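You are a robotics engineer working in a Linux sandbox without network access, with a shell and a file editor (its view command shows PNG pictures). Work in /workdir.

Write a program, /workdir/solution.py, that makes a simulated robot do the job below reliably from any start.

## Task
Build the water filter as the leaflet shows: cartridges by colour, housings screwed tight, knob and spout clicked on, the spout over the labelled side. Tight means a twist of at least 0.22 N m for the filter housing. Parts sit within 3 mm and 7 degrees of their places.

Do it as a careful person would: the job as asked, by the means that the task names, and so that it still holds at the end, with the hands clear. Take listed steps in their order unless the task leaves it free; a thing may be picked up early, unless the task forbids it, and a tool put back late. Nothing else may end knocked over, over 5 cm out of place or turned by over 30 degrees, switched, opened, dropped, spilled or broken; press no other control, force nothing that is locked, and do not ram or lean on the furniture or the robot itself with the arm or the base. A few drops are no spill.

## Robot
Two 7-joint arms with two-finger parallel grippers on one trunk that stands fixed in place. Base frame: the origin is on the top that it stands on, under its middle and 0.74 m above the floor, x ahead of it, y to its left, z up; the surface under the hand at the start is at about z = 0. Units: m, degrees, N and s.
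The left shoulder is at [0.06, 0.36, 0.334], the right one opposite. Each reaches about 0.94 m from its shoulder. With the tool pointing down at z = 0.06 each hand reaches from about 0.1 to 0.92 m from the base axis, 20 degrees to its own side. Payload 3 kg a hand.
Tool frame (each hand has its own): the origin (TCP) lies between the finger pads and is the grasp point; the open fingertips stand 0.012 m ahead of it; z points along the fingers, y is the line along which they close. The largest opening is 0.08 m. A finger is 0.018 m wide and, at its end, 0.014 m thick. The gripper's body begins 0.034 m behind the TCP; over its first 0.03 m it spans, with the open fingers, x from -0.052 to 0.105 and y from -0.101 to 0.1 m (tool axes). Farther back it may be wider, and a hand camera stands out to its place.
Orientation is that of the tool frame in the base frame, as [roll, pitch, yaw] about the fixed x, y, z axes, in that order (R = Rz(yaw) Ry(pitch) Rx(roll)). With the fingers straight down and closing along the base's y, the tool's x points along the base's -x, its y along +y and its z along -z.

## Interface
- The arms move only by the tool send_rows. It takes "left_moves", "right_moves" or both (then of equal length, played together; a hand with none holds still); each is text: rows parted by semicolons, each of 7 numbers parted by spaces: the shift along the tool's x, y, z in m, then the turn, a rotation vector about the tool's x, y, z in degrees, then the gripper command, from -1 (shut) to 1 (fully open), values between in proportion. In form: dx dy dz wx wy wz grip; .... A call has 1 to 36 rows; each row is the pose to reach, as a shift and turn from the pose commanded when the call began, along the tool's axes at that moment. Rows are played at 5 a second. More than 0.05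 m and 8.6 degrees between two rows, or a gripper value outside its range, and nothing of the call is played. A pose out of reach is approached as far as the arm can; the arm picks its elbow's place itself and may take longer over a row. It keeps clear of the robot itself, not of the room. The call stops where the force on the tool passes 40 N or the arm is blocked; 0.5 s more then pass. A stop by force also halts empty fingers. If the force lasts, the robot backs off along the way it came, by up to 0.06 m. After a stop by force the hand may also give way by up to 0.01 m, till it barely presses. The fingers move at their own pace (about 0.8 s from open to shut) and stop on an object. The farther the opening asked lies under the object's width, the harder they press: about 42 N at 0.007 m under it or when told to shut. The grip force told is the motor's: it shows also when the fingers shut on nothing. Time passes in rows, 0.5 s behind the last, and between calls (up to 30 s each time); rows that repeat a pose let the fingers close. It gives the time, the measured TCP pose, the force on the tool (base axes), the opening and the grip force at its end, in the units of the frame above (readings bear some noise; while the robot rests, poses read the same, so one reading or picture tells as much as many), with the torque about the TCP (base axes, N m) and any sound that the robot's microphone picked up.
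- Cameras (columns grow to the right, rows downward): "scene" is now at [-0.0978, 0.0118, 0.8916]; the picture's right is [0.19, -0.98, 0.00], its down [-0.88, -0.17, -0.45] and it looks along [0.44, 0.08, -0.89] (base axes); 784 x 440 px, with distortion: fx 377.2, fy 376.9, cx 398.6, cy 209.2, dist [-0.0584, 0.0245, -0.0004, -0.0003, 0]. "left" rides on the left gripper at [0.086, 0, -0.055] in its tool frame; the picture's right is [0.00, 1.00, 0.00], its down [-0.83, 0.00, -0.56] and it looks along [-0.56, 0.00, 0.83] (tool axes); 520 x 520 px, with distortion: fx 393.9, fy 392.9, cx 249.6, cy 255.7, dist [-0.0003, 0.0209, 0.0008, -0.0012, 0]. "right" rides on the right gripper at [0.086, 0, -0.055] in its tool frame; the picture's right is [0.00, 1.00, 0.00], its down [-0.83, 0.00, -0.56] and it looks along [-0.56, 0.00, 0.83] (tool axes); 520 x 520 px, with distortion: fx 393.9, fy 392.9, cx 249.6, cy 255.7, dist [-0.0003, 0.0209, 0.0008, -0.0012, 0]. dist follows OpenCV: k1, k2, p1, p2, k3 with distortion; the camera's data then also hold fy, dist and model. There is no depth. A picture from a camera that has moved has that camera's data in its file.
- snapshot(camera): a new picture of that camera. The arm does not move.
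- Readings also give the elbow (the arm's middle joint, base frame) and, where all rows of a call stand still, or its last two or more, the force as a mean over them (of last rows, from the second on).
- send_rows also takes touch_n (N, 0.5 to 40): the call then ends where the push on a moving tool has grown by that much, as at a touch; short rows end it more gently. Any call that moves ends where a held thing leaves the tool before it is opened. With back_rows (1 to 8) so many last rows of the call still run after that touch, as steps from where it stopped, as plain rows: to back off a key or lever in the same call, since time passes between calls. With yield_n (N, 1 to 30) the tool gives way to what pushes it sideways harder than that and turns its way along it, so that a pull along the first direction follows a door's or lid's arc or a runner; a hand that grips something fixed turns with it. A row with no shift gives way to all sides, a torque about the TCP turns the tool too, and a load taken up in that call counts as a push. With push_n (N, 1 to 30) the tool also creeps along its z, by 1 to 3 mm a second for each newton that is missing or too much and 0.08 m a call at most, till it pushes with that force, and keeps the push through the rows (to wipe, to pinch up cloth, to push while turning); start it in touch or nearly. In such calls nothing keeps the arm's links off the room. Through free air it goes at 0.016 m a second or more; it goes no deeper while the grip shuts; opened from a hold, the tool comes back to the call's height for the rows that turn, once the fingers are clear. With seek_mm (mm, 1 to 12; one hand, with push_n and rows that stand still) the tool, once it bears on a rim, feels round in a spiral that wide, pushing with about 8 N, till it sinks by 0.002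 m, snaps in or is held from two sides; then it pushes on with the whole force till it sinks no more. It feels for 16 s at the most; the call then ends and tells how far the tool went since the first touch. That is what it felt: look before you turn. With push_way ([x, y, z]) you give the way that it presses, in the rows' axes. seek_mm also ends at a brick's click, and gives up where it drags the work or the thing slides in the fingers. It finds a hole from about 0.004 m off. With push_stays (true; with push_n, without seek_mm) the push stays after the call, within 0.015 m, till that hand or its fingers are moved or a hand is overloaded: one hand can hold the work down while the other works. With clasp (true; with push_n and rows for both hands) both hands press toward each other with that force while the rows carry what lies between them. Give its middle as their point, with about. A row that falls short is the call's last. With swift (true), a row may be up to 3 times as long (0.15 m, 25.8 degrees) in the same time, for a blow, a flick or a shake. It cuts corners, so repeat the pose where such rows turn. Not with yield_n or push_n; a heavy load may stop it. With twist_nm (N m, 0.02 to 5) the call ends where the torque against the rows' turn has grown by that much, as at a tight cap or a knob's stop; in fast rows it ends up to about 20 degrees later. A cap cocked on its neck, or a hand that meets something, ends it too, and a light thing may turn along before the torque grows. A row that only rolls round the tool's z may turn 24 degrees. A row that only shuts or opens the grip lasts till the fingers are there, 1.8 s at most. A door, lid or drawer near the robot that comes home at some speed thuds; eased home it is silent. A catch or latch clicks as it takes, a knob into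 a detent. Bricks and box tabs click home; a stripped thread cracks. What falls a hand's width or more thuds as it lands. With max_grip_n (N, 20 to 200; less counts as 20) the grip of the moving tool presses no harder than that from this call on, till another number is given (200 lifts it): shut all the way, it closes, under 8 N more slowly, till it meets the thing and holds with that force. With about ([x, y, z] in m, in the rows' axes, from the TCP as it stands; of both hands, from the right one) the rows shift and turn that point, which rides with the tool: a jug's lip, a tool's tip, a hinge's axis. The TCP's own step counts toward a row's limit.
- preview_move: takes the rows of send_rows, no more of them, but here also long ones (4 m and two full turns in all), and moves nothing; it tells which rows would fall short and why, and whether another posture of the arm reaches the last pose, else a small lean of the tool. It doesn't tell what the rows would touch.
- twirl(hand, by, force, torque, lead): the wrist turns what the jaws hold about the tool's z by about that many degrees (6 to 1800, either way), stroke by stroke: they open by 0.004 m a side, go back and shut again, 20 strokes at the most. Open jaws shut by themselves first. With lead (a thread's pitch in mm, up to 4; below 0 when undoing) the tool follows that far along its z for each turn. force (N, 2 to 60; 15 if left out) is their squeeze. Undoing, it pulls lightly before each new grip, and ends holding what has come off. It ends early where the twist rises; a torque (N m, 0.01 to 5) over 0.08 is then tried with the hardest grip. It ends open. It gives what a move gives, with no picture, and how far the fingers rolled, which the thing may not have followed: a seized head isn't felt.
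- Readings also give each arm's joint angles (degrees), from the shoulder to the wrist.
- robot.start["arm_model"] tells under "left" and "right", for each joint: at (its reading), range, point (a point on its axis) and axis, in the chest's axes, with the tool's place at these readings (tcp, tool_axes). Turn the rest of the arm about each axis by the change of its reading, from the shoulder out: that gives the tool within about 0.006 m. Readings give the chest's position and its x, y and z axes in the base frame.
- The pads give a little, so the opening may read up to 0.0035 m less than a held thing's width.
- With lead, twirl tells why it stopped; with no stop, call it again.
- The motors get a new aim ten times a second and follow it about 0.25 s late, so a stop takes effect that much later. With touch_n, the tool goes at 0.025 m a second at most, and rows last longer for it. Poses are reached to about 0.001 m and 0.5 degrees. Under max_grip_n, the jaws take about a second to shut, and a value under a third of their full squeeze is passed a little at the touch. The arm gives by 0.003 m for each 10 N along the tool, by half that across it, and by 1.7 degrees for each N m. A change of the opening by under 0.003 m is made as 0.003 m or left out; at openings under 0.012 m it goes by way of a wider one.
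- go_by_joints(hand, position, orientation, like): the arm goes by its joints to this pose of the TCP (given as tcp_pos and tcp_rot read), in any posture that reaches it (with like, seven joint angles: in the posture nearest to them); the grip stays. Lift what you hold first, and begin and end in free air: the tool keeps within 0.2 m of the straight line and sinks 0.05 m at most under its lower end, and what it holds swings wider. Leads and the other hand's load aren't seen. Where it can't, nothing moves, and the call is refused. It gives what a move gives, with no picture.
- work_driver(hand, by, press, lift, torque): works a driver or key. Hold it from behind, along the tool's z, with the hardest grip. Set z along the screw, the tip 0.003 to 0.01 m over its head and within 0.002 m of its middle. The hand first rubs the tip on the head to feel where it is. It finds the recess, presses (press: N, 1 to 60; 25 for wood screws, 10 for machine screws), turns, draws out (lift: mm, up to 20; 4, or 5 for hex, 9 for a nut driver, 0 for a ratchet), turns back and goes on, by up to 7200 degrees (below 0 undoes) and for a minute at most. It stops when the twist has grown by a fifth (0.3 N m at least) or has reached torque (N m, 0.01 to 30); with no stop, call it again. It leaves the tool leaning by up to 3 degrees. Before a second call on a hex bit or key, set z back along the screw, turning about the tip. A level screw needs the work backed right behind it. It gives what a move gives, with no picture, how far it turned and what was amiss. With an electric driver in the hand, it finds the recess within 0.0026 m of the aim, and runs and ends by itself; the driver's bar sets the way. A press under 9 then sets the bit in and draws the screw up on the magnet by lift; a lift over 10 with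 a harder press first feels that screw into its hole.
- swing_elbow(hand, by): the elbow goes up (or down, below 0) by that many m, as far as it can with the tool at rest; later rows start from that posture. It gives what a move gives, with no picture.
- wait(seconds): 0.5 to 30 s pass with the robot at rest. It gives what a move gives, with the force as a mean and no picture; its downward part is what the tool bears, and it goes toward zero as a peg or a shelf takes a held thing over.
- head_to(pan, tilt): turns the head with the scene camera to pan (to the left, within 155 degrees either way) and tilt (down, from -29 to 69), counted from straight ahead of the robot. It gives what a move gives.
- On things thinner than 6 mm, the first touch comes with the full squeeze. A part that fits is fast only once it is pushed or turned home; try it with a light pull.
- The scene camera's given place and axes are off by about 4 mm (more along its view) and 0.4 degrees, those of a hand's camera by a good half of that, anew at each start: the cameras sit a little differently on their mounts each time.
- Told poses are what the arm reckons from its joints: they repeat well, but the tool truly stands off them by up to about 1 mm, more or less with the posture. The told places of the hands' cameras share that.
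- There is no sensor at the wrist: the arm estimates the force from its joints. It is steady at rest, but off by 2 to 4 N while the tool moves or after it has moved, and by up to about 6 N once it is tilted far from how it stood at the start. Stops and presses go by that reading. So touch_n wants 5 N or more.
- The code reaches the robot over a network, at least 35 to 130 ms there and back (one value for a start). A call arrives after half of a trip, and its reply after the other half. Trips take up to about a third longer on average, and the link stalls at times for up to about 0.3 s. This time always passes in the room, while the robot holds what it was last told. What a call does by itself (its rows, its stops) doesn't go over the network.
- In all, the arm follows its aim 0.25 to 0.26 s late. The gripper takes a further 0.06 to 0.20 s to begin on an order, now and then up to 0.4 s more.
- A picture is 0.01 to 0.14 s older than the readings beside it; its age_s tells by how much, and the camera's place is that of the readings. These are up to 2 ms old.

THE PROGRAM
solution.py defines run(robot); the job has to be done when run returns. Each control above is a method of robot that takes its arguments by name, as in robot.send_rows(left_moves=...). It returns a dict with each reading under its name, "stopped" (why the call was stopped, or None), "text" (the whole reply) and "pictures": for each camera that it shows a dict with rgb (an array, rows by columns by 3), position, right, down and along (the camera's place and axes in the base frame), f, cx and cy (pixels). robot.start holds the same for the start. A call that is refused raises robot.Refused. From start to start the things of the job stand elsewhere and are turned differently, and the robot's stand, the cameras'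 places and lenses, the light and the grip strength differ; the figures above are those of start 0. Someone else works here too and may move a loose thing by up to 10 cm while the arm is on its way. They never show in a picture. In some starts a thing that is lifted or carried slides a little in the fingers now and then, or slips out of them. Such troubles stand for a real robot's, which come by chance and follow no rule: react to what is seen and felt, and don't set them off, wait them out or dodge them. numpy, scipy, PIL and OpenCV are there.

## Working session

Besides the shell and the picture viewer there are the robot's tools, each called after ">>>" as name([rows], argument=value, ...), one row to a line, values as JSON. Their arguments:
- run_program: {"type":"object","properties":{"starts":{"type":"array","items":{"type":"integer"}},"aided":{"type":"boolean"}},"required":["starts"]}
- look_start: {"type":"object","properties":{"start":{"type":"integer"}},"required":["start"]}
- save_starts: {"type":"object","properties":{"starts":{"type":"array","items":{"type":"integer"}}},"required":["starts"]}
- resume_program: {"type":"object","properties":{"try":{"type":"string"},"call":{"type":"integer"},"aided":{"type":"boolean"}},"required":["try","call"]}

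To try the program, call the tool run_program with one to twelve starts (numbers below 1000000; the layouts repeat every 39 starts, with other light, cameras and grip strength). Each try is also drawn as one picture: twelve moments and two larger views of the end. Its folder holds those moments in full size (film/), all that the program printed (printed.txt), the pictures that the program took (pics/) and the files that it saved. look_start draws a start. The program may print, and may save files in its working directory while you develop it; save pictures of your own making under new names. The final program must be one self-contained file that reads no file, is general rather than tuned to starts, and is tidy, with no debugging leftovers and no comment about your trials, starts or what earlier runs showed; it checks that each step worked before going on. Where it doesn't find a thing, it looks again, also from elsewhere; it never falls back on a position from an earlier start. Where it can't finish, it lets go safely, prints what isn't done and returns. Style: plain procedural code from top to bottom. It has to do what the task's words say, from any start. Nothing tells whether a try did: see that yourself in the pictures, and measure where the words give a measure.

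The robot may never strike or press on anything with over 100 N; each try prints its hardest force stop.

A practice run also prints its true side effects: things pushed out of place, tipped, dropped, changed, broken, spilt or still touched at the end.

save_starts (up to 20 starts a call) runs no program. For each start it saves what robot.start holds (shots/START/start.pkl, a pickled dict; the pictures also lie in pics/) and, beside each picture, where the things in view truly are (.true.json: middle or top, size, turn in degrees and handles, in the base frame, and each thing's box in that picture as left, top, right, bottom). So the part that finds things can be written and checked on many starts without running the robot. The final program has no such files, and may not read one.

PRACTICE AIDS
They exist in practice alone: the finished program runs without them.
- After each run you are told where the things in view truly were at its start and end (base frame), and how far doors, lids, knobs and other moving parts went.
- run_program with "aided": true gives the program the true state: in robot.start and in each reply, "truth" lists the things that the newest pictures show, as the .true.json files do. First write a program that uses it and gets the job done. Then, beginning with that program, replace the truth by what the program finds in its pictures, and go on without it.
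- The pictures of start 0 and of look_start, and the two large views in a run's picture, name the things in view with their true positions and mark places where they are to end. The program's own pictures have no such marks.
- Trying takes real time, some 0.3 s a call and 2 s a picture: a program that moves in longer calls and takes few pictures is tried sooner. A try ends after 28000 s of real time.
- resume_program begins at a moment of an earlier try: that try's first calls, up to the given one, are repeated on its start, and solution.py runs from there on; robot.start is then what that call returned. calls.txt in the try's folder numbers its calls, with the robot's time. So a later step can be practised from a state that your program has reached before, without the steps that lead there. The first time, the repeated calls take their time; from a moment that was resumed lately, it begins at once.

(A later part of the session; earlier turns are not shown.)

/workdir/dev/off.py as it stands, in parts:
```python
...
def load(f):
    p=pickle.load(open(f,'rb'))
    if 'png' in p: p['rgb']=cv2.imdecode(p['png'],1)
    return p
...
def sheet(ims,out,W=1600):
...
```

>>> run_program(starts=[88,89,90,91,92,93], aided=true)

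```text
start 88: the program ran to its end; ended at 3650 s after 1618 calls; force stops 0; side effects: none; picture: runs/029_start88/film.png
truly, at the start (base frame, m): filter base middle [0.322, -0.084, 0.032], turned -91.0 degrees; sealing ring middle [0.46, 0.045, 0.023], turned -90.0 degrees; sediment cartridge middle [0.475, 0.163, 0.056], turned 162.0 degrees; sealing ring middle [0.46, -0.042, 0.023], turned -90.0 degrees; carbon cartridge middle [0.507, 0.233, 0.056], turned 102.0 degrees; sealing ring middle [0.46, -0.129, 0.023], turned -90.0 degrees; mineral cartridge middle [0.308, 0.164, 0.056], turned -161.0 degrees; filter housing middle [0.365, -0.328, 0.028], turned 134.0 degrees; filter housing middle [0.422, -0.469, 0.028], turned 39.0 degrees; filter housing middle [0.492, -0.326, 0.028], turned 148.0 degrees; valve knob middle [0.371, 0.13, 0.01], turned -81.0 degrees; filter spout middle [0.47, -0.227, 0.095], turned 0.0 degrees; filter leaflet middle [0.664, -0.085, 0.133], turned -90.0 degrees; ribbed parts board middle [0.46, -0.065, 0.016], turned -90.0 degrees
truly, at the end (base frame, m): filter base middle [0.322, -0.084, 0.032], turned -91.0 degrees; sealing ring middle [0.46, 0.045, 0.023], turned -90.0 degrees; sediment cartridge middle [0.475, 0.163, 0.056], turned 162.0 degrees; sealing ring middle [0.46, -0.042, 0.023], turned -90.0 degrees; carbon cartridge middle [0.507, 0.233, 0.056], turned 102.0 degrees; sealing ring middle [0.46, -0.129, 0.023], turned -90.0 degrees; mineral cartridge middle [0.308, 0.164, 0.056], turned -161.0 degrees; filter housing middle [0.357, -0.336, 0.028], turned -138.0 degrees; filter housing middle [0.422, -0.469, 0.028], turned 39.0 degrees; filter housing middle [0.483, -0.339,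 0.028], turned -123.0 degrees; valve knob middle [0.042, 0.135, 0.014], turned -13.0 degrees; filter spout middle [0.476, -0.312, 0.017], turned -8.0 degrees
Trouble: the part could not be brought to its place
Trouble: the part could not be brought to its place
Trouble: the part could not be brought to its place
Trouble: the part could not be brought to its place
Trouble: the part could not be brought to its place
Trouble: the part could not be brought to its place
Trouble: the part could not be brought to its place
Trouble: no hand can take the part
Trouble: no hand can take the part
Trouble: no hand can take the part
Trouble: no hand can take the part
Trouble: no hand can take the part
Trouble: no hand can take the part
Trouble: no hand can take the part
The filter is built.
calls 1618 time 3649.9 cpu 1202

start 89: the program ran to its end; ended at 644 s after 317 calls; force stops 1, the hardest at 40 N; side effects: none; picture: runs/029_start89/film.png
truly, at the start (base frame, m): filter base middle [0.231, -0.028, 0.032], turned 91.0 degrees; sealing ring middle [0.411, 0.098, 0.023], turned -105.0 degrees; sediment cartridge middle [0.212, 0.336, 0.056], turned -166.0 degrees; sealing ring middle [0.389, 0.014, 0.023], turned -105.0 degrees; carbon cartridge middle [0.424, 0.42, 0.056], turned 111.0 degrees; sealing ring middle [0.367, -0.07, 0.023], turned -105.0 degrees; mineral cartridge middle [0.255, 0.235, 0.056], turned 143.0 degrees; filter housing middle [0.261, -0.246, 0.028], turned -97.0 degrees; filter housing middle [0.358, -0.407, 0.028], turned -119.0 degrees; filter housing middle [0.399, -0.268, 0.028], turned 83.0 degrees; valve knob middle [0.372, 0.206, 0.01], turned -48.0 degrees; filter spout middle [0.352, -0.168, 0.095],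 turned -15.0 degrees; filter leaflet middle [0.61, -0.003, 0.133], turned -92.0 degrees; ribbed parts board middle [0.384, -0.008, 0.016], turned -105.0 degrees
truly, at the end (base frame, m): filter base middle [0.231, -0.028, 0.032], turned 91.0 degrees; sealing ring middle [0.411, 0.099, 0.023], turned -105.0 degrees; sediment cartridge middle [0.212, 0.336, 0.056], turned -166.0 degrees; sealing ring middle [0.389, 0.015, 0.023], turned -105.0 degrees; carbon cartridge middle [0.424, 0.42, 0.056], turned 111.0 degrees; sealing ring middle [0.367, -0.069, 0.023], turned -105.0 degrees; mineral cartridge middle [0.255, 0.235, 0.056], turned 143.0 degrees; filter housing middle [0.258, -0.267, 0.028], turned -97.0 degrees; filter housing middle [0.358, -0.407, 0.028], turned -119.0 degrees; filter housing middle [0.399, -0.268, 0.028], turned 83.0 degrees; valve knob middle [0.229, 0.124, 0.055], turned -107.0 degrees; filter spout middle [0.259, -0.254, 0.03], turned -8.0 degrees
Trouble: the knob is not where it was
Trouble: no hand can take the part
Trouble: no hand can take the part
Trouble: no hand can take the part
Trouble: no hand can take the part
Trouble: no hand can take the part
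Trouble: no hand can take the part
Trouble: no hand can take the part
The filter is built.
calls 317 time 643.6 cpu 195

start 90: the program ran to its end; ended at 672 s after 278 calls; force stops 0; side effects: none; picture: runs/029_start90/film.png
truly, at the start (base frame, m): filter base middle [0.285, -0.037, 0.032], turned -90.0 degrees; sealing ring middle [0.411, 0.068, 0.023], turned -88.0 degrees; sediment cartridge middle [0.22, 0.259, 0.056], turned -175.0 degrees; sealing ring middle [0.414, -0.019, 0.023], turned -88.0 degrees; carbon cartridge middle [0.378, 0.304, 0.056], turned 134.0 degrees; sealing ring middle [0.417, -0.106, 0.023], turned -88.0 degrees; mineral cartridge middle [0.169, 0.184, 0.056], turned 100.0 degrees; filter housing middle [0.352, -0.338, 0.028], turned 177.0 degrees; filter housing middle [0.293, -0.487, 0.028], turned 154.0 degrees; filter housing middle [0.569, -0.336, 0.028], turned 60.0 degrees; valve knob middle [0.329, 0.214, 0.01], turned -84.0 degrees; filter spout middle [0.431, -0.203, 0.095], turned 2.0 degrees; filter leaflet middle [0.625, 0.079, 0.133], turned -81.0 degrees; ribbed parts board middle [0.415, -0.042, 0.016], turned -88.0 degrees; rice canister middle [0.69, -0.79, 0.208], turned -90.0 degrees
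truly, at the end (base frame, m): filter base middle [0.285, -0.037, 0.032], turned -89.0 degrees; sealing ring middle [0.411, 0.068, 0.023], turned -88.0 degrees; sediment cartridge middle [0.22, 0.259, 0.056], turned -175.0 degrees; sealing ring middle [0.415, -0.019, 0.023], turned -88.0 degrees; carbon cartridge middle [0.378, 0.304, 0.056], turned 134.0 degrees; sealing ring middle [0.418, -0.105, 0.023], turned -88.0 degrees; mineral cartridge middle [0.169, 0.184, 0.056], turned 100.0 degrees; filter housing middle [0.342, -0.451, 0.028], turned 84.0 degrees; filter housing middle [0.259, -0.557, 0.028], turned -116.0 degrees; filter housing middle [0.597, -0.354, 0.028], turned -33.0 degrees; valve knob middle [0.286, -0.189, 0.055], turned -67.0 degrees; filter spout middle [0.623, -0.328, 0.031], turned 87.0 degrees
Trouble: the fingers met something over the knob
Trouble: the spout does not go into its seat
Trouble: the spout does not go into its seat
Trouble: the spout is not where it was
Trouble: no hand can take the part
Trouble: no hand can take the part
Trouble: no hand can take the part
Trouble: no hand can take the part
The filter is built.
calls 278 time 671.9 cpu 236

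start 91: the program ran to its end; ended at 614 s after 284 calls; force stops 0; side effects: none; picture: runs/029_start91/film.png
truly, at the start (base frame, m): filter base middle [0.193, 0.046, 0.032], turned -106.0 degrees; sealing ring middle [0.428, 0.187, 0.023], turned -87.0 degrees; sediment cartridge middle [0.3, 0.308, 0.056], turned 86.0 degrees; sealing ring middle [0.432, 0.1, 0.023], turned -87.0 degrees; carbon cartridge middle [0.273, 0.458, 0.056], turned 1.0 degrees; sealing ring middle [0.436, 0.013, 0.023], turned -87.0 degrees; mineral cartridge middle [0.344, 0.195, 0.056], turned -32.0 degrees; filter housing middle [0.184, -0.229, 0.028], turned 140.0 degrees; filter housing middle [0.293, -0.255, 0.028], turned 80.0 degrees; filter housing middle [0.42, -0.242, 0.028], turned -41.0 degrees; valve knob middle [0.538, 0.23, 0.01], turned 76.0 degrees; filter spout middle [0.451, -0.084, 0.095], turned 3.0 degrees; filter leaflet middle [0.615, -0.046, 0.133], turned -90.0 degrees; ribbed parts board middle [0.433, 0.077, 0.016], turned -87.0 degrees
truly, at the end (base frame, m): filter base middle [0.192, 0.046, 0.032], turned -106.0 degrees; sealing ring middle [0.428, 0.188, 0.023], turned -87.0 degrees; sediment cartridge middle [0.3, 0.308, 0.056], turned 86.0 degrees; sealing ring middle [0.432, 0.101, 0.023], turned -87.0 degrees; carbon cartridge middle [0.273, 0.458, 0.056], turned 1.0 degrees; sealing ring middle [0.436, 0.014, 0.023], turned -87.0 degrees; mineral cartridge middle [0.344, 0.195, 0.056], turned -32.0 degrees; filter housing middle [0.184, -0.229, 0.028], turned 140.0 degrees; filter housing middle [0.293, -0.255, 0.028], turned 80.0 degrees; filter housing middle [0.402, -0.267, 0.028], turned -125.0 degrees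; valve knob middle [0.539, 0.175, 0.012], turned 140.0 degrees; filter spout middle [0.131, -0.045, 0.124], turned -106.0 degrees; lid middle [0.64, -0.74, 0.283], turned -90.0 degrees
Trouble: no hand can take the part
Trouble: no hand can take the part
Trouble: no hand can take the part
Trouble: no hand can take the part
Trouble: no hand can take the part
Trouble: no hand can take the part
Trouble: no hand can take the part
The filter is built.
calls 284 time 613.8 cpu 217

start 92: the program ran to its end; ended at 749 s after 284 calls; force stops 0; side effects: none; picture: runs/029_start92/film.png
truly, at the start (base frame, m): filter base middle [0.246, 0.11, 0.032], turned -46.0 degrees; sealing ring middle [0.491, 0.197, 0.023], turned -91.0 degrees; sediment cartridge middle [0.305, 0.4, 0.056], turned 152.0 degrees; sealing ring middle [0.49, 0.11, 0.023], turned -91.0 degrees; carbon cartridge middle [0.473, 0.444, 0.056], turned -135.0 degrees; sealing ring middle [0.489, 0.023, 0.023], turned -91.0 degrees; mineral cartridge middle [0.23, 0.335, 0.056], turned -47.0 degrees; filter housing middle [0.375, -0.182, 0.028], turned -119.0 degrees; filter housing middle [0.28, -0.349, 0.028], turned 14.0 degrees; filter housing middle [0.519, -0.264, 0.028], turned 70.0 degrees; valve knob middle [0.381, 0.312, 0.01], turned 159.0 degrees; filter spout middle [0.498, -0.075, 0.095], turned -1.0 degrees; filter leaflet middle [0.664, 0.081, 0.133], turned -93.0 degrees; ribbed parts board middle [0.49, 0.087, 0.016], turned -91.0 degrees
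truly, at the end (base frame, m): filter base middle [0.246, 0.11, 0.032], turned -46.0 degrees; sealing ring middle [0.491, 0.197, 0.023], turned -91.0 degrees; sediment cartridge middle [0.305, 0.4, 0.056], turned 152.0 degrees; sealing ring middle [0.49, 0.11, 0.023], turned -91.0 degrees; carbon cartridge middle [0.473, 0.444, 0.056], turned -135.0 degrees; sealing ring middle [0.489, 0.023, 0.023], turned -91.0 degrees; mineral cartridge middle [0.23, 0.335, 0.056], turned -47.0 degrees; filter housing middle [0.375, -0.182, 0.028], turned -119.0 degrees; filter housing middle [0.28, -0.349, 0.028], turned 14.0 degrees; filter housing middle [0.519, -0.264, 0.028], turned 70.0 degrees; valve knob middle [0.351, 0.0, 0.055], turned 59.0 degrees; filter spout middle [0.504, -0.057, 0.008], turned 89.0 degrees; lid middle [0.69, -0.69, 0.283], turned -90.0 degrees
Trouble: the spout left the fingers
Trouble: no hand can take the part
Trouble: no hand can take the part
Trouble: no hand can take the part
Trouble: no hand can take the part
Trouble: no hand can take the part
Trouble: no hand can take the part
The filter is built.
calls 284 time 748.5 cpu 524

start 93: the program ran to its end; ended at 386 s after 200 calls; force stops 0; side effects: none; picture: runs/029_start93/film.png
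truly, at the start (base frame, m): filter base middle [0.298, 0.135, 0.032], turned -104.0 degrees; sealing ring middle [0.463, 0.265, 0.023], turned -87.0 degrees; sediment cartridge middle [0.266, 0.423, 0.056], turned -42.0 degrees; sealing ring middle [0.468, 0.178, 0.023], turned -87.0 degrees; carbon cartridge middle [0.251, 0.528, 0.056], turned -105.0 degrees; sealing ring middle [0.473, 0.091, 0.023], turned -87.0 degrees; mineral cartridge middle [0.396, 0.432, 0.056], turned -87.0 degrees; filter housing middle [0.295, -0.111, 0.028], turned -29.0 degrees; filter housing middle [0.204, -0.226, 0.028], turned 34.0 degrees; filter housing middle [0.406, -0.243, 0.028], turned 30.0 degrees; valve knob middle [0.478, 0.438, 0.01], turned 33.0 degrees; filter spout middle [0.488, -0.006, 0.095], turned 3.0 degrees; filter leaflet middle [0.645, 0.191, 0.133], turned -91.0 degrees; ribbed parts board middle [0.469, 0.155, 0.016], turned -87.0 degrees
truly, at the end (base frame, m): filter base middle [0.298, 0.135, 0.032], turned -104.0 degrees; sealing ring middle [0.463, 0.265, 0.023], turned -87.0 degrees; sediment cartridge middle [0.266, 0.423, 0.056], turned -42.0 degrees; sealing ring middle [0.468, 0.178, 0.023], turned -87.0 degrees; carbon cartridge middle [0.251, 0.528, 0.056], turned -105.0 degrees; sealing ring middle [0.473, 0.091, 0.023], turned -87.0 degrees; mineral cartridge middle [0.396, 0.432, 0.056], turned -87.0 degrees; filter housing middle [0.272, -0.154, 0.028], turned -119.0 degrees; filter housing middle [0.204, -0.226, 0.028], turned 25.0 degrees; filter housing middle [0.406, -0.243, 0.028], turned 30.0 degrees; valve knob middle [0.261, -0.012, 0.055], turned -19.0 degrees; filter spout middle [0.24, 0.042, 0.124], turned -106.0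 degrees; lid middle [0.69, -0.64, 0.283], turned -90.0 degrees
Trouble: the knob left the fingers
The filter is built.
calls 200 time 385.6 cpu 91
```

```bash
cd /workdir; for s in 88 89 90 91 92; do echo == $s; grep -E "SITE|PRINT|GAVE|stopped|survey|grip|touch|seek" runs/029_start$s/log.txt | sed -E "s/\[ *-?[0-9]+\. .*//; s/ F \[.*gap/ gap/" | cut -c1-150 | uniq -f2 | awk -v s=$s '(s!=88 || NR<24)' | head -42; done
```

```text
== 88
33 t79 SITE right knob cost 1.23 lean 20   [0.3723 0.1324 0.    ] 
43 t94 grip right knob z 0.0172 gap 0.0269 32.6
62 t123 survey [] [('knob', [0.041, 0.146, 0.011], 90)]
63 t155 SITE right knob cost 1.53 SHOVE aside[126.5 -11.6 0.0] daring [0.0411 0.1458 0.0113] 
97 t210 survey [] [('knob', [0.043, 0.147, 0.014], 90)]
98 t226 SITE right knob cost 1.33 SHOVE aside[96.6 -8.2 0.0] daring [0.0425 0.1468 0.014 ] 
109 t249 SITE right knob cost 1.16 SHOVE aside[94.6 -21.6 0.0] daring [0.0384 0.1287 0.014 ] 
111 t255 SITE right knob cost 1.15 SHOVE aside[94.6 -21.3 0.0] daring [0.0425 0.1472 0.014 ] 
117 t267 SITE right knob cost 1.16 SHOVE aside[94.8 -20.7 0.0] daring [0.0385 0.1286 0.014 ] 
119 t274 SITE right knob cost 1.15 SHOVE aside[94.7 -21.2 0.0] daring [0.0426 0.1471 0.014 ] 
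125 t286 SITE right knob cost 1.16 SHOVE aside[94.7 -21.2 0.0] daring [0.0385 0.1285 0.014 ] 
127 t293 SITE right knob cost 1.15 SHOVE aside[94.5 -21.7 0.0] daring [0.0425 0.147  0.014 ] 
133 t305 SITE right knob cost 1.16 SHOVE aside[94.6 -21.3 0.0] daring [0.0384 0.1286 0.014 ] 
135 t311 SITE right knob cost 1.15 SHOVE aside[94.9 -20.2 0.0] daring [0.0425 0.1473 0.014 ] 
141 t323 SITE right knob cost 1.16 SHOVE aside[94.7 -21.0 0.0] daring [0.0386 0.1287 0.014 ] 
143 t330 SITE right knob cost 1.15 SHOVE aside[94.5 -21.9 0.0] daring [0.0426 0.1471 0.014 ] 
149 t347 SITE right knob cost 1.16 SHOVE aside[94.8 -20.6 0.0] daring [0.0386 0.1286 0.014 ] 
151 t354 SITE right knob cost 1.15 SHOVE aside[94.6 -21.2 0.0] daring [0.0426 0.1472 0.014 ] 
156 t359 PRINT Trouble: the part could not be brought to its place
165 t379 SITE right knob cost 1.34 SHOVE aside[95.3 -18.0 0.0] daring [0.044 0.147 0.014] 
176 t405 SITE right knob cost 1.18 SHOVE aside[124.0 -27.2 0.0] daring [0.0382 0.1287 0.014 ] 
178 t412 SITE right knob cost 1.29 SHOVE aside[94.7 -21.2 0.0] daring [0.0426 0.1472 0.014 ] 
184 t427 SITE right knob cost 1.29 SHOVE aside[94.6 -21.3 0.0] daring [0.0383 0.1287 0.014 ] 
== 89
33 t77 SITE right knob cost 0.81 lean 0   [0.3707 0.205  0.    ] 
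43 t92 grip right knob z 0.0171 gap 0.0271 29.0
62 t124 survey [] [('knob', [0.48, 0.142, 0.014], 90)]
63 t145 SITE left knob cost 0.66 SHOVE aside[17.4 186.2 0.0] daring [0.4799 0.1416 0.014 ] 
67 t158 SITE left knob cost 0.68 SHOVE aside[21.0 185.8 0.0] daring [0.4766 0.1238 0.014 ] 
70 t164 SITE left knob cost 0.44 SHOVE aside[29.1 184.7 0.0] daring [0.4786 0.1392 0.0111] 
79 t174    >> send_rows ["stopped in row 7 (left hand): the force on the tool changed by as much as was asked; the commanded pose now lies on the row'
98 t203 survey [] [('knob', [0.493, 0.146, 0.017], 89)]
99 t214 SITE left knob cost 0.76 lean 70   [0.4929 0.1457 0.0166] 
109 t228    >> send_rows ['stopped in row 1 (left hand): the force on the tool passed its limit at 40 N (the readings are from after the stop); the co
110 t231 grip left knob z 0.0144 gap 0.0269 28.9
111 t234 SITE left knob cost 0.85 lean 70   [0.5    0.3163 0.0167] 
116 t241    >> send_rows ["stopped in row 5 (left hand): the force on the tool changed by as much as was asked; the commanded pose now lies on the row
135 t267 survey [] [('knob', [0.479, 0.271, 0.02], 180)]
136 t278 SITE left knob cost 0.59 lean 160   [0.4789 0.2707 0.02  ] 
142 t287 PRINT Trouble: the knob is not where it was
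158 t314 survey [] [('knob', [0.535, 0.288, 0.02], 180)]
159 t325 SITE left knob cost 0.68 lean 160   [0.5354 0.2878 0.02  ] 
169 t342 grip left knob z 0.0161 gap 0.0274 29.2
170 t344 SITE left knob cost 0.70 lean 160   [0.6407 0.41   0.0297] 
199 t389 survey [] [('knob', [0.648, 0.403, 0.014], 90)]
200 t400 SITE left knob cost 0.99 lean 70   [0.6479 0.4028 0.014 ] 
204 t408 SITE left knob cost 0.74 lean 70   [0.6281 0.4037 0.0173] 
214 t424 grip left knob z 0.0145 gap 0.0271 29.3
215 t427 SITE left knob cost 1.51 lean 70   [0.4963 0.32   0.0167] 
239 t467 survey [] [('knob', [0.492, 0.318, 0.0], 0)]
240 t482 SITE left knob cost 1.15 lean 20   [0.4918 0.3176 0.    ] 
250 t498 grip left knob z 0.0163 gap 0.0268 28.6
251 t501 SITE left knob cost 0.37 lean 20   [0.2273 0.1243 0.045 ] 
259 t508    >> send_rows ["stopped in row 7 (left hand): the force on the tool changed by as much as was asked; the commanded pose now lies on the row
259 t511 touch left 6.8 z 0.0705 gap 0.0268 29.0
260 t511    >> send_rows ['the left tool went since the first touch: [-0.0001, 0.0007, -0.0073]', 'stopped in row 4 (left hand): it sank and bears aga
260 t514 seek left 0.0 z 0.0628 gap 0.0268 29.1
261 t514    >> send_rows ["stopped in row 3 (left hand): the force on the tool changed by as much as was asked; the commanded pose now lies on the row
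261 t515 touch left -0.8 z 0.0629 gap 0.0268 28.7
267 t524 SITE left spout cost 0.52 lean 0   [ 0.3604 -0.1304  0.0125] 
274 t535 grip left spout z 0.1504 gap 0.0095 28.3
295 t568 survey [] [('spout', [0.285, -0.178, 0.153], 122), ('housing 2', [0.322, -0.275, 0.028], 90)]
295 t568 PRINT Trouble: no hand can take the part
315 t603 GAVE UP
317 t644 PRINT The filter is built.
== 90
33 t74 SITE left knob cost 1.14 lean 20   [0.3286 0.2147 0.    ] 
43 t88 grip left knob z 0.0172 gap 0.0269 36.9
62 t118 survey [] [('knob', [0.324, 0.163, 0.014], 90), ('ring 2', [0.411, -0.019, 0.02], 0), ('ring 3', [0.415, -0.106, 0.02], 0), ('spout', [0.427, 
63 t150 SITE right knob cost 1.22 lean 90  daring [0.3238 0.1634 0.014 ] 
67 t160 SITE right knob cost 0.64 SHOVE aside[67.0 2.2 0.0] daring [0.3239 0.1435 0.014 ] 
96 t201 survey [] [('knob', [0.323, 0.163, 0.014], 90), ('ring 2', [0.411, -0.019, 0.02], 0), ('ring 3', [0.415, -0.106, 0.02], 0), ('spout', [0.427, 
97 t213 SITE right knob cost 0.69 SHOVE aside[67.0 2.1 0.0] daring [0.3233 0.1634 0.014 ] 
102 t221 SITE right knob cost 3.86 lean 70   [0.3239 0.1442 0.014 ] 
106 t228 SITE right knob cost 0.88 lean 90   [0.3228 0.1643 0.0169] 
113 t238    >> send_rows ["stopped in row 6 (right hand): the force on the tool changed by as much as was asked; the commanded pose now lies on the ro
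113 t240 PRINT Trouble: the fingers met something over the knob
129 t264 survey [] [('knob', [0.324, 0.163, 0.014], 90), ('ring 2', [0.412, -0.019, 0.02], 0), ('ring 3', [0.415, -0.106, 0.02], 0), ('spout', [0.428,
130 t278 SITE right knob cost 0.79 SHOVE aside[67.0 0.8 0.0] daring [0.3236 0.1633 0.014 ] 
135 t286 SITE right knob cost 4.09 lean 70   [0.324  0.1444 0.014 ] 
145 t301 grip right knob z 0.0147 gap 0.0269 36.3
146 t304 SITE right knob cost 0.88 lean 70   [ 0.2835 -0.1893  0.045 ] 
154 t316    >> send_rows ["stopped in row 7 (right hand): the force on the tool changed by as much as was asked; the commanded pose now lies on the ro
154 t318 touch right 5.3 z 0.0668 gap 0.0269 36.6
155 t318    >> send_rows ['the right tool went since the first touch: [0.0006, -0.0002, -0.0019]']
155 t336 seek right 0.0 z 0.0591 gap 0.0269 36.5
156 t336    >> send_rows ["stopped in row 2 (right hand): the force on the tool changed by as much as was asked; the commanded pose now lies on the ro
156 t338 touch right -2.2 z 0.0593 gap 0.0269 36.8
162 t346 SITE left spout cost 0.54 lean 0   [ 0.4279 -0.1649  0.0125] 
170 t361 grip left spout z 0.1507 gap 0.0094 36.8
191 t393 survey [] [('ring 2', [0.411, -0.019, 0.02], 0), ('ring 3', [0.415, -0.106, 0.02], 0), ('spout', [0.34, -0.16, 0.022], 96), ('housing 1', [0.
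192 t424 SITE right spout cost 0.54 lean -90   [ 0.3395 -0.16    0.0225] 
201 t436 grip right spout z 0.0162 gap 0.009 36.8
202 t439 SITE right spout cost 0.38 lean -90   [ 0.2833 -0.1416  0.0425] 
209 t451    >> send_rows ["stopped in row 7 (right hand): the force on the tool changed by as much as was asked; the commanded pose now lies on the ro
209 t453 touch right 8.5 z 0.1760 gap 0.009 37.1
210 t453    >> send_rows ['the right tool went since the first touch: [0.0006, -0.0005, -0.0021]']
210 t470 seek right 0.0 z 0.1740 gap 0.0087 37.4
211 t470    >> send_rows ["stopped in row 3 (right hand): the force on the tool changed by as much as was asked; the commanded pose now lies on the ro
211 t472 touch right 6.6 z 0.1741 gap 0.0087 37.2
212 t472    >> send_rows ['the right tool went since the first touch: [-0.0044, 0.0029, -0.0003]']
212 t488 seek right 0.0 z 0.1736 gap 0.0087 36.8
213 t488    >> send_rows ["stopped in row 3 (right hand): the force on the tool changed by as much as was asked; the commanded pose now lies on the ro
213 t490 touch right 6.1 z 0.1736 gap 0.0087 37.3
213 t490 PRINT Trouble: the spout does not go into its seat
219 t499 SITE right spout cost 0.48 lean -90   [ 0.2833 -0.1419  0.0425] 
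225 t513    >> send_rows ["stopped in row 7 (right hand): the force on the tool changed by as much as was asked; the commanded pose now lies on the ro
225 t516 touch right 8.3 z 0.1758 gap 0.0087 37.0
== 91
37 t74 SITE left knob cost 0.81 lean 0   [0.5382 0.2325 0.    ] 
47 t88 grip left knob z 0.0177 gap 0.0271 30.5
66 t118 survey [] [('knob', [0.539, 0.177, 0.0], 0)]
66 t118 PRINT Trouble: no hand can take the part
81 t155 survey [] [('knob', [0.538, 0.175, 0.0], 0)]
81 t155 PRINT Trouble: no hand can take the part
96 t188 survey [] [('knob', [0.538, 0.163, 0.014], 90)]
96 t188 PRINT Trouble: no hand can take the part
111 t220 survey [] [('knob', [0.166, 0.02, 0.055], 174)]
112 t243 SITE right knob cost 1.28 SHOVE aside[-86.1 131.3 0.0] daring [0.1659 0.0195 0.0549] 
115 t248 PRINT Trouble: no hand can take the part
131 t273 survey [] [('knob', [0.539, 0.177, 0.0], 0)]
131 t273 PRINT Trouble: no hand can take the part
146 t306 survey [] [('knob', [0.164, 0.018, 0.035], 4)]
146 t306 PRINT Trouble: no hand can take the part
161 t348 survey [] [('knob', [0.537, 0.173, 0.02], 180)]
161 t348 PRINT Trouble: no hand can take the part
161 t348 GAVE UP
162 t362 SITE left spout cost 0.51 lean 0   [ 0.4492 -0.0457  0.0125] 
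170 t376 grip left spout z 0.1502 gap 0.0095 31.2
191 t406 survey [] [('knob', [0.537, 0.174, 0.0], 0), ('spout', [0.379, -0.047, 0.01], 92), ('housing 1', [0.348, -0.229, 0.029], 90)]
192 t437 SITE left spout cost 0.60 lean -90   [ 0.3793 -0.0474  0.0104] 
203 t454 grip left spout z 0.0167 gap 0.0088 30.9
204 t457 SITE left spout cost 0.48 lean -90   [0.5   0.51  0.009] 
210 t466    >> send_rows ["stopped in row 5 (left hand): the force on the tool changed by as much as was asked; the commanded pose now lies on the row
229 t497 survey [] [('knob', [0.538, 0.175, 0.0], 0), ('housing 1', [0.347, -0.229, 0.029], 90), ('spout', [0.502, 0.513, 0.012], 92)]
230 t525 SITE left spout cost 0.55 lean 90   [0.5016 0.5134 0.0122] 
240 t541 grip left spout z 0.0161 gap 0.0088 31.3
241 t544 SITE left spout cost 0.47 lean 90   [ 0.1628 -0.0538  0.0425] 
247 t551    >> send_rows ["stopped in row 7 (left hand): the force on the tool changed by as much as was asked; the commanded pose now lies on the row
247 t553 touch left 10.9 z 0.1184 gap 0.0088 31.1
248 t553    >> send_rows ['the left tool went since the first touch: [0.0017, -0.0012, -0.0006]', 'stopped in row 4 (left hand): it sank and bears aga
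248 t563 seek left 0.0 z 0.1035 gap 0.0088 31.2
249 t563    >> send_rows ["stopped in row 3 (left hand): the force on the tool changed by as much as was asked; the commanded pose now lies on the row
249 t564 touch left -4.0 z 0.1035 gap 0.0088 30.7
255 t570 SITE left spout cost 0.56 lean 0   [ 0.1628 -0.0538  0.0425] 
258 t574 SITE left spout cost 0.52 lean 0   [ 0.1628 -0.0538  0.0425] 
265 t582 grip left spout z 0.1798 gap 0.0095 30.9
268 t588 SITE left spout cost 0.28 lean 0   [ 0.1628 -0.0538  0.042 ] 
277 t600    >> send_rows ["stopped in row 6 (left hand): the force on the tool changed by as much as was asked; the commanded pose now lies on the row
277 t601 touch left -2.5 z 0.1795 gap 0.0095 31.0
284 t614 PRINT The filter is built.
== 92
42 t83 survey ['housing 3'] []
43 t115 SITE right knob cost 0.94 lean 0   [0.382 0.31  0.   ] 
53 t129 grip right knob z 0.0174 gap 0.027 35.8
72 t159 survey ['housing 3'] [('knob', [0.385, 0.313, 0.02], 180)]
73 t191 SITE left knob cost 0.60 lean 160   [0.3854 0.313  0.02  ] 
83 t208 grip left knob z 0.0150 gap 0.0267 35.8
84 t210 SITE left knob cost 0.86 lean 160   [ 0.1907 -0.1     0.0297] 
112 t250 survey ['housing 3'] [('knob', [0.175, -0.106, 0.014], 90)]
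113 t281 SITE left knob cost 0.81 lean 70   [ 0.1747 -0.1064  0.014 ] 
123 t296    >> send_rows ["stopped in row 1 (left hand): the force on the tool changed by as much as was asked; the commanded pose now lies on the row
124 t298 grip left knob z 0.0152 gap 0.027 35.7
125 t301 SITE left knob cost 1.20 lean 70   [ 0.1963 -0.07    0.0167] 
152 t341 survey ['housing 3'] [('knob', [0.188, -0.074, 0.0], 0)]
153 t372 SITE left knob cost 0.71 lean 0   [ 0.1878 -0.0745  0.    ] 
164 t388 grip left knob z 0.0175 gap 0.027 36.1
165 t391 SITE left knob cost 0.22 lean 0   [ 0.3504 -0.0012  0.045 ] 
174 t399    >> send_rows ["stopped in row 5 (left hand): the force on the tool changed by as much as was asked; the commanded pose now lies on the row
174 t401 touch left -2.2 z 0.0636 gap 0.027 36.1
181 t410 SITE left spout cost 0.43 lean 0   [ 0.4978 -0.0353  0.0125] 
188 t420 grip left spout z 0.1505 gap 0.0092 35.7
191 t423    >> send_rows ['stopped in row 5 (left hand): the held thing left the tool; the commanded pose is now the measured one']
191 t425 PRINT Trouble: the spout left the fingers
208 t447 survey ['housing 3'] [('spout', [0.538, 0.026, 0.01], 92)]
208 t447 PRINT Trouble: no hand can take the part
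223 t500 survey [] [('housing 3', [0.564, 0.663, 0.054], 80), ('spout', [0.538, 0.026, 0.01], 92)]
223 t500 PRINT Trouble: no hand can take the part
238 t555 survey ['housing 3'] [('spout', [0.538, 0.026, 0.01], 92)]
238 t555 PRINT Trouble: no hand can take the part
253 t607 survey ['housing 3'] [('spout', [0.538, 0.026, 0.01], 92)]
253 t607 PRINT Trouble: no hand can take the part
268 t661 survey [] [('housing 3', [0.554, 0.009, 0.049], 90), ('spout', [0.538, 0.026, 0.01], 92)]
268 t661 PRINT Trouble: no hand can take the part
283 t714 survey ['housing 3'] [('spout', [0.538, 0.026, 0.01], 92)]
283 t714 PRINT Trouble: no hand can take the part
283 t714 GAVE UP
284 t748 PRINT The filter is built.
```

```bash
cd /workdir; grep -E "housing|survey" runs/029_start92/log.txt | head -40 | cut -c1-200; ls runs/029_start92 | head -30 | tr '\n' ' '; cat > /tmp/a.py <<'E'
import sys; sys.path.insert(0,'/workdir/dev')
from off import *
fs=sorted(glob.glob('/workdir/runs/029_start92/c*.pkl'))[:7]
sheet([load(f)['rgb'][:,:,::-1] for f in fs],'/tmp/a.png',1830)
E
python3 /tmp/a.py
```

```text
8 t7 find housing 1 0.72
8 t7 fit housing 1 | 0.53 err[-5.0 0.2 0.5] yaw 60.4/-119.0 tilt 90.0/90 | 0.74 err[-4.0 2.2 0.5] yaw -119.3/-119.0 tilt 90.0/90
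8 t7 find housing 2 0.70
8 t7 fit housing 2 | 0.66 err[-4.1 2.3 0.5] yaw 70.2/70.0 tilt 90.0/90 | 0.47 err[-4.0 2.2 0.5] yaw -109.4/70.0 tilt 90.0/90
8 t7 find housing 3 0.63
8 t7 fit housing 3 | 0.08 err[-88.1 858.2 37.0] yaw 0.0/-119.0 tilt 0.0/90 | 0.07 err[-89.8 858.1 37.0] yaw 0.0/-119.0 tilt 180.0/90
32 t65 fit housing 1 | 0.80 err[-2.6 -0.4 0.5] yaw -119.3/-119.0 tilt 90.0/90 | 0.50 err[-1.8 1.0 0.5] yaw 60.7/-119.0 tilt 90.0/90
32 t65 fit housing 2 | 0.77 err[-2.4 -0.1 0.5] yaw 70.1/70.0 tilt 90.0/90 | 0.55 err[-2.6 0.1 0.5] yaw -110.3/70.0 tilt 90.0/90
32 t65 fit housing 3 | 0.09 err[-89.7 857.0 37.0] yaw 0.0/-119.0 tilt 0.0/90 | 0.04 err[-88.5 860.3 37.0] yaw 0.0/-119.0 tilt 180.0/90
42 t83 fit housing 1 | 0.75 err[-2.5 -0.4 0.5] yaw -119.3/-119.0 tilt 90.0/90 | 0.48 err[-1.5 0.2 0.5] yaw 60.1/-119.0 tilt 90.0/90
42 t83 fit housing 2 | 0.73 err[-2.2 -0.0 0.5] yaw 70.0/70.0 tilt 90.0/90 | 0.52 err[-2.6 -0.1 0.5] yaw -110.3/70.0 tilt 90.0/90
42 t83 find housing 3 0.63
42 t83 fit housing 3 | 0.04 err[-15.5 850.5 37.0] yaw 0.0/-119.0 tilt 0.0/90 | 0.08 err[-15.0 852.0 38.7] yaw -0.0/-119.0 tilt 17.3/90
42 t83 fit housing 3 | 0.05 err[-15.0 857.2 37.0] yaw 0.0/-119.0 tilt 180.0/90 | 0.12 err[-17.4 851.6 38.3] yaw 85.7/-119.0 tilt 164.3/90
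42 t83 fit housing 3 | 0.04 err[-15.5 850.5 37.0] yaw 0.0/-119.0 tilt 0.0/90 | 0.05 err[-15.0 857.2 37.0] yaw 0.0/-119.0 tilt 180.0/90
42 t83 find housing 3 0.65
42 t83 find housing 3 0.65
42 t83 find housing 3 0.64
42 t83 fit housing 3 | 0.11 err[20.0 816.4 77.9] yaw -179.4/-119.0 tilt 86.9/90 | 0.11 err[20.8 814.7 81.2] yaw -179.5/-119.0 tilt 89.0/90
42 t83 fit housing 3 | 0.12 err[22.6 816.5 77.9] yaw 1.0/-119.0 tilt 93.1/90 | 0.12 err[23.0 814.9 80.9] yaw 1.2/-119.0 tilt 92.1/90
42 t83 fit housing 3 | 0.11 err[20.0 816.4 77.9] yaw -179.4/-119.0 tilt 86.9/90 | 0.12 err[22.6 816.5 77.9] yaw 1.0/-119.0 tilt 93.1/90
42 t83 fit housing 3 | 0.08 err[15.4 823.2 63.7] yaw 176.4/-119.0 tilt 92.0/90 | 0.11 err[16.4 822.7 66.2] yaw 178.4/-119.0 tilt 93.1/90
42 t83 fit housing 3 | 0.09 err[13.2 823.1 63.7] yaw -4.0/-119.0 tilt 88.0/90 | 0.12 err[17.1 822.5 66.5] yaw -2.3/-119.0 tilt 85.5/90
42 t83 fit housing 3 | 0.08 err[15.4 823.2 63.7] yaw 176.4/-119.0 tilt 92.0/90 | 0.09 err[13.2 823.1 63.7] yaw -4.0/-119.0 tilt 88.0/90
42 t83 fit housing 3 | 0.11 err[-26.4 829.8 53.0] yaw -152.8/-119.0 tilt 48.2/90 | 0.11 err[-26.5 829.8 53.0] yaw -152.2/-119.0 tilt 48.4/90
42 t83 fit housing 3 | 0.13 err[-27.3 830.3 53.0] yaw 26.4/-119.0 tilt 131.8/90 | 0.12 err[-26.8 829.8 53.2] yaw 25.8/-119.0 tilt 130.1/90
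42 t83 fit housing 3 | 0.11 err[-26.4 829.8 53.0] yaw -152.8/-119.0 tilt 48.2/90 | 0.13 err[-27.3 830.3 53.0] yaw 26.4/-119.0 tilt 131.8/90
42 t83 find housing 3 0.83
42 t83 find housing 3 0.82
42 t83 find housing 3 0.64
42 t83 fit housing 3 | 0.20 err[-91.3 245.0 32.6] yaw -40.8/-119.0 tilt 52.0/90 | 0.23 err[-89.6 244.1 37.1] yaw -39.8/-119.0 tilt 43.7/90
42 t83 fit housing 3 | 0.16 err[-81.8 243.4 32.6] yaw 139.3/-119.0 tilt 128.0/90 | 0.15 err[-83.7 245.7 32.0] yaw 140.4/-119.0 tilt 130.3/90
42 t83 fit housing 3 | 0.20 err[-91.3 245.0 32.6] yaw -40.8/-119.0 tilt 52.0/90 | 0.16 err[-81.8 243.4 32.6] yaw 139.3/-119.0 tilt 128.0/90
42 t83 fit housing 3 | 0.19 err[-154.0 311.1 32.8] yaw -39.9/-119.0 tilt 52.2/90 | 0.25 err[-148.5 310.7 31.9] yaw -29.1/-119.0 tilt 61.3/90
42 t83 fit housing 3 | 0.18 err[-149.6 304.4 32.8] yaw 140.4/-119.0 tilt 127.8/90 | 0.21 err[-151.9 310.4 31.7] yaw 123.0/-119.0 tilt 136.3/90
42 t83 fit housing 3 | 0.19 err[-154.0 311.1 32.8] yaw -39.9/-119.0 tilt 52.2/90 | 0.18 err[-149.6 304.4 32.8] yaw 140.4/-119.0 tilt 127.8/90
42 t83 fit housing 3 | 0.15 err[319.4 825.5 28.2] yaw 157.6/-119.0 tilt 94.2/90 | 0.15 err[319.7 825.0 28.7] yaw 157.5/-119.0 tilt 93.5/90
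42 t83 fit housing 3 | 0.16 err[319.2 825.3 28.2] yaw -22.4/-119.0 tilt 85.8/90 | 0.16 err[319.9 825.2 29.1] yaw -22.0/-119.0 tilt 85.7/90
42 t83 fit housing 3 | 0.15 err[319.4 825.5 28.2] yaw 157.6/-119.0 tilt 94.2/90 | 0.16 err[319.2 825.3 28.2] yaw -22.4/-119.0 tilt 85.8/90
42 t83 survey ['housing 3'] []
c0006.pkl c0007.pkl c0008.pkl c0011.pkl c0013.pkl c0015.pkl c0017.pkl c0021.pkl c0023.pkl c0025.pkl c0027.pkl c0030.pkl c0031.pkl c0032.pkl c0035.pkl c0037.pkl c0040.pkl c0042.pkl c0046.pkl c0049.pkl c0060.pkl c0061.pkl c0062.pkl c0065.pkl c0067.pkl c0070.pkl c0072.pkl c0076.pkl c0079.pkl c0089.pkl 
```

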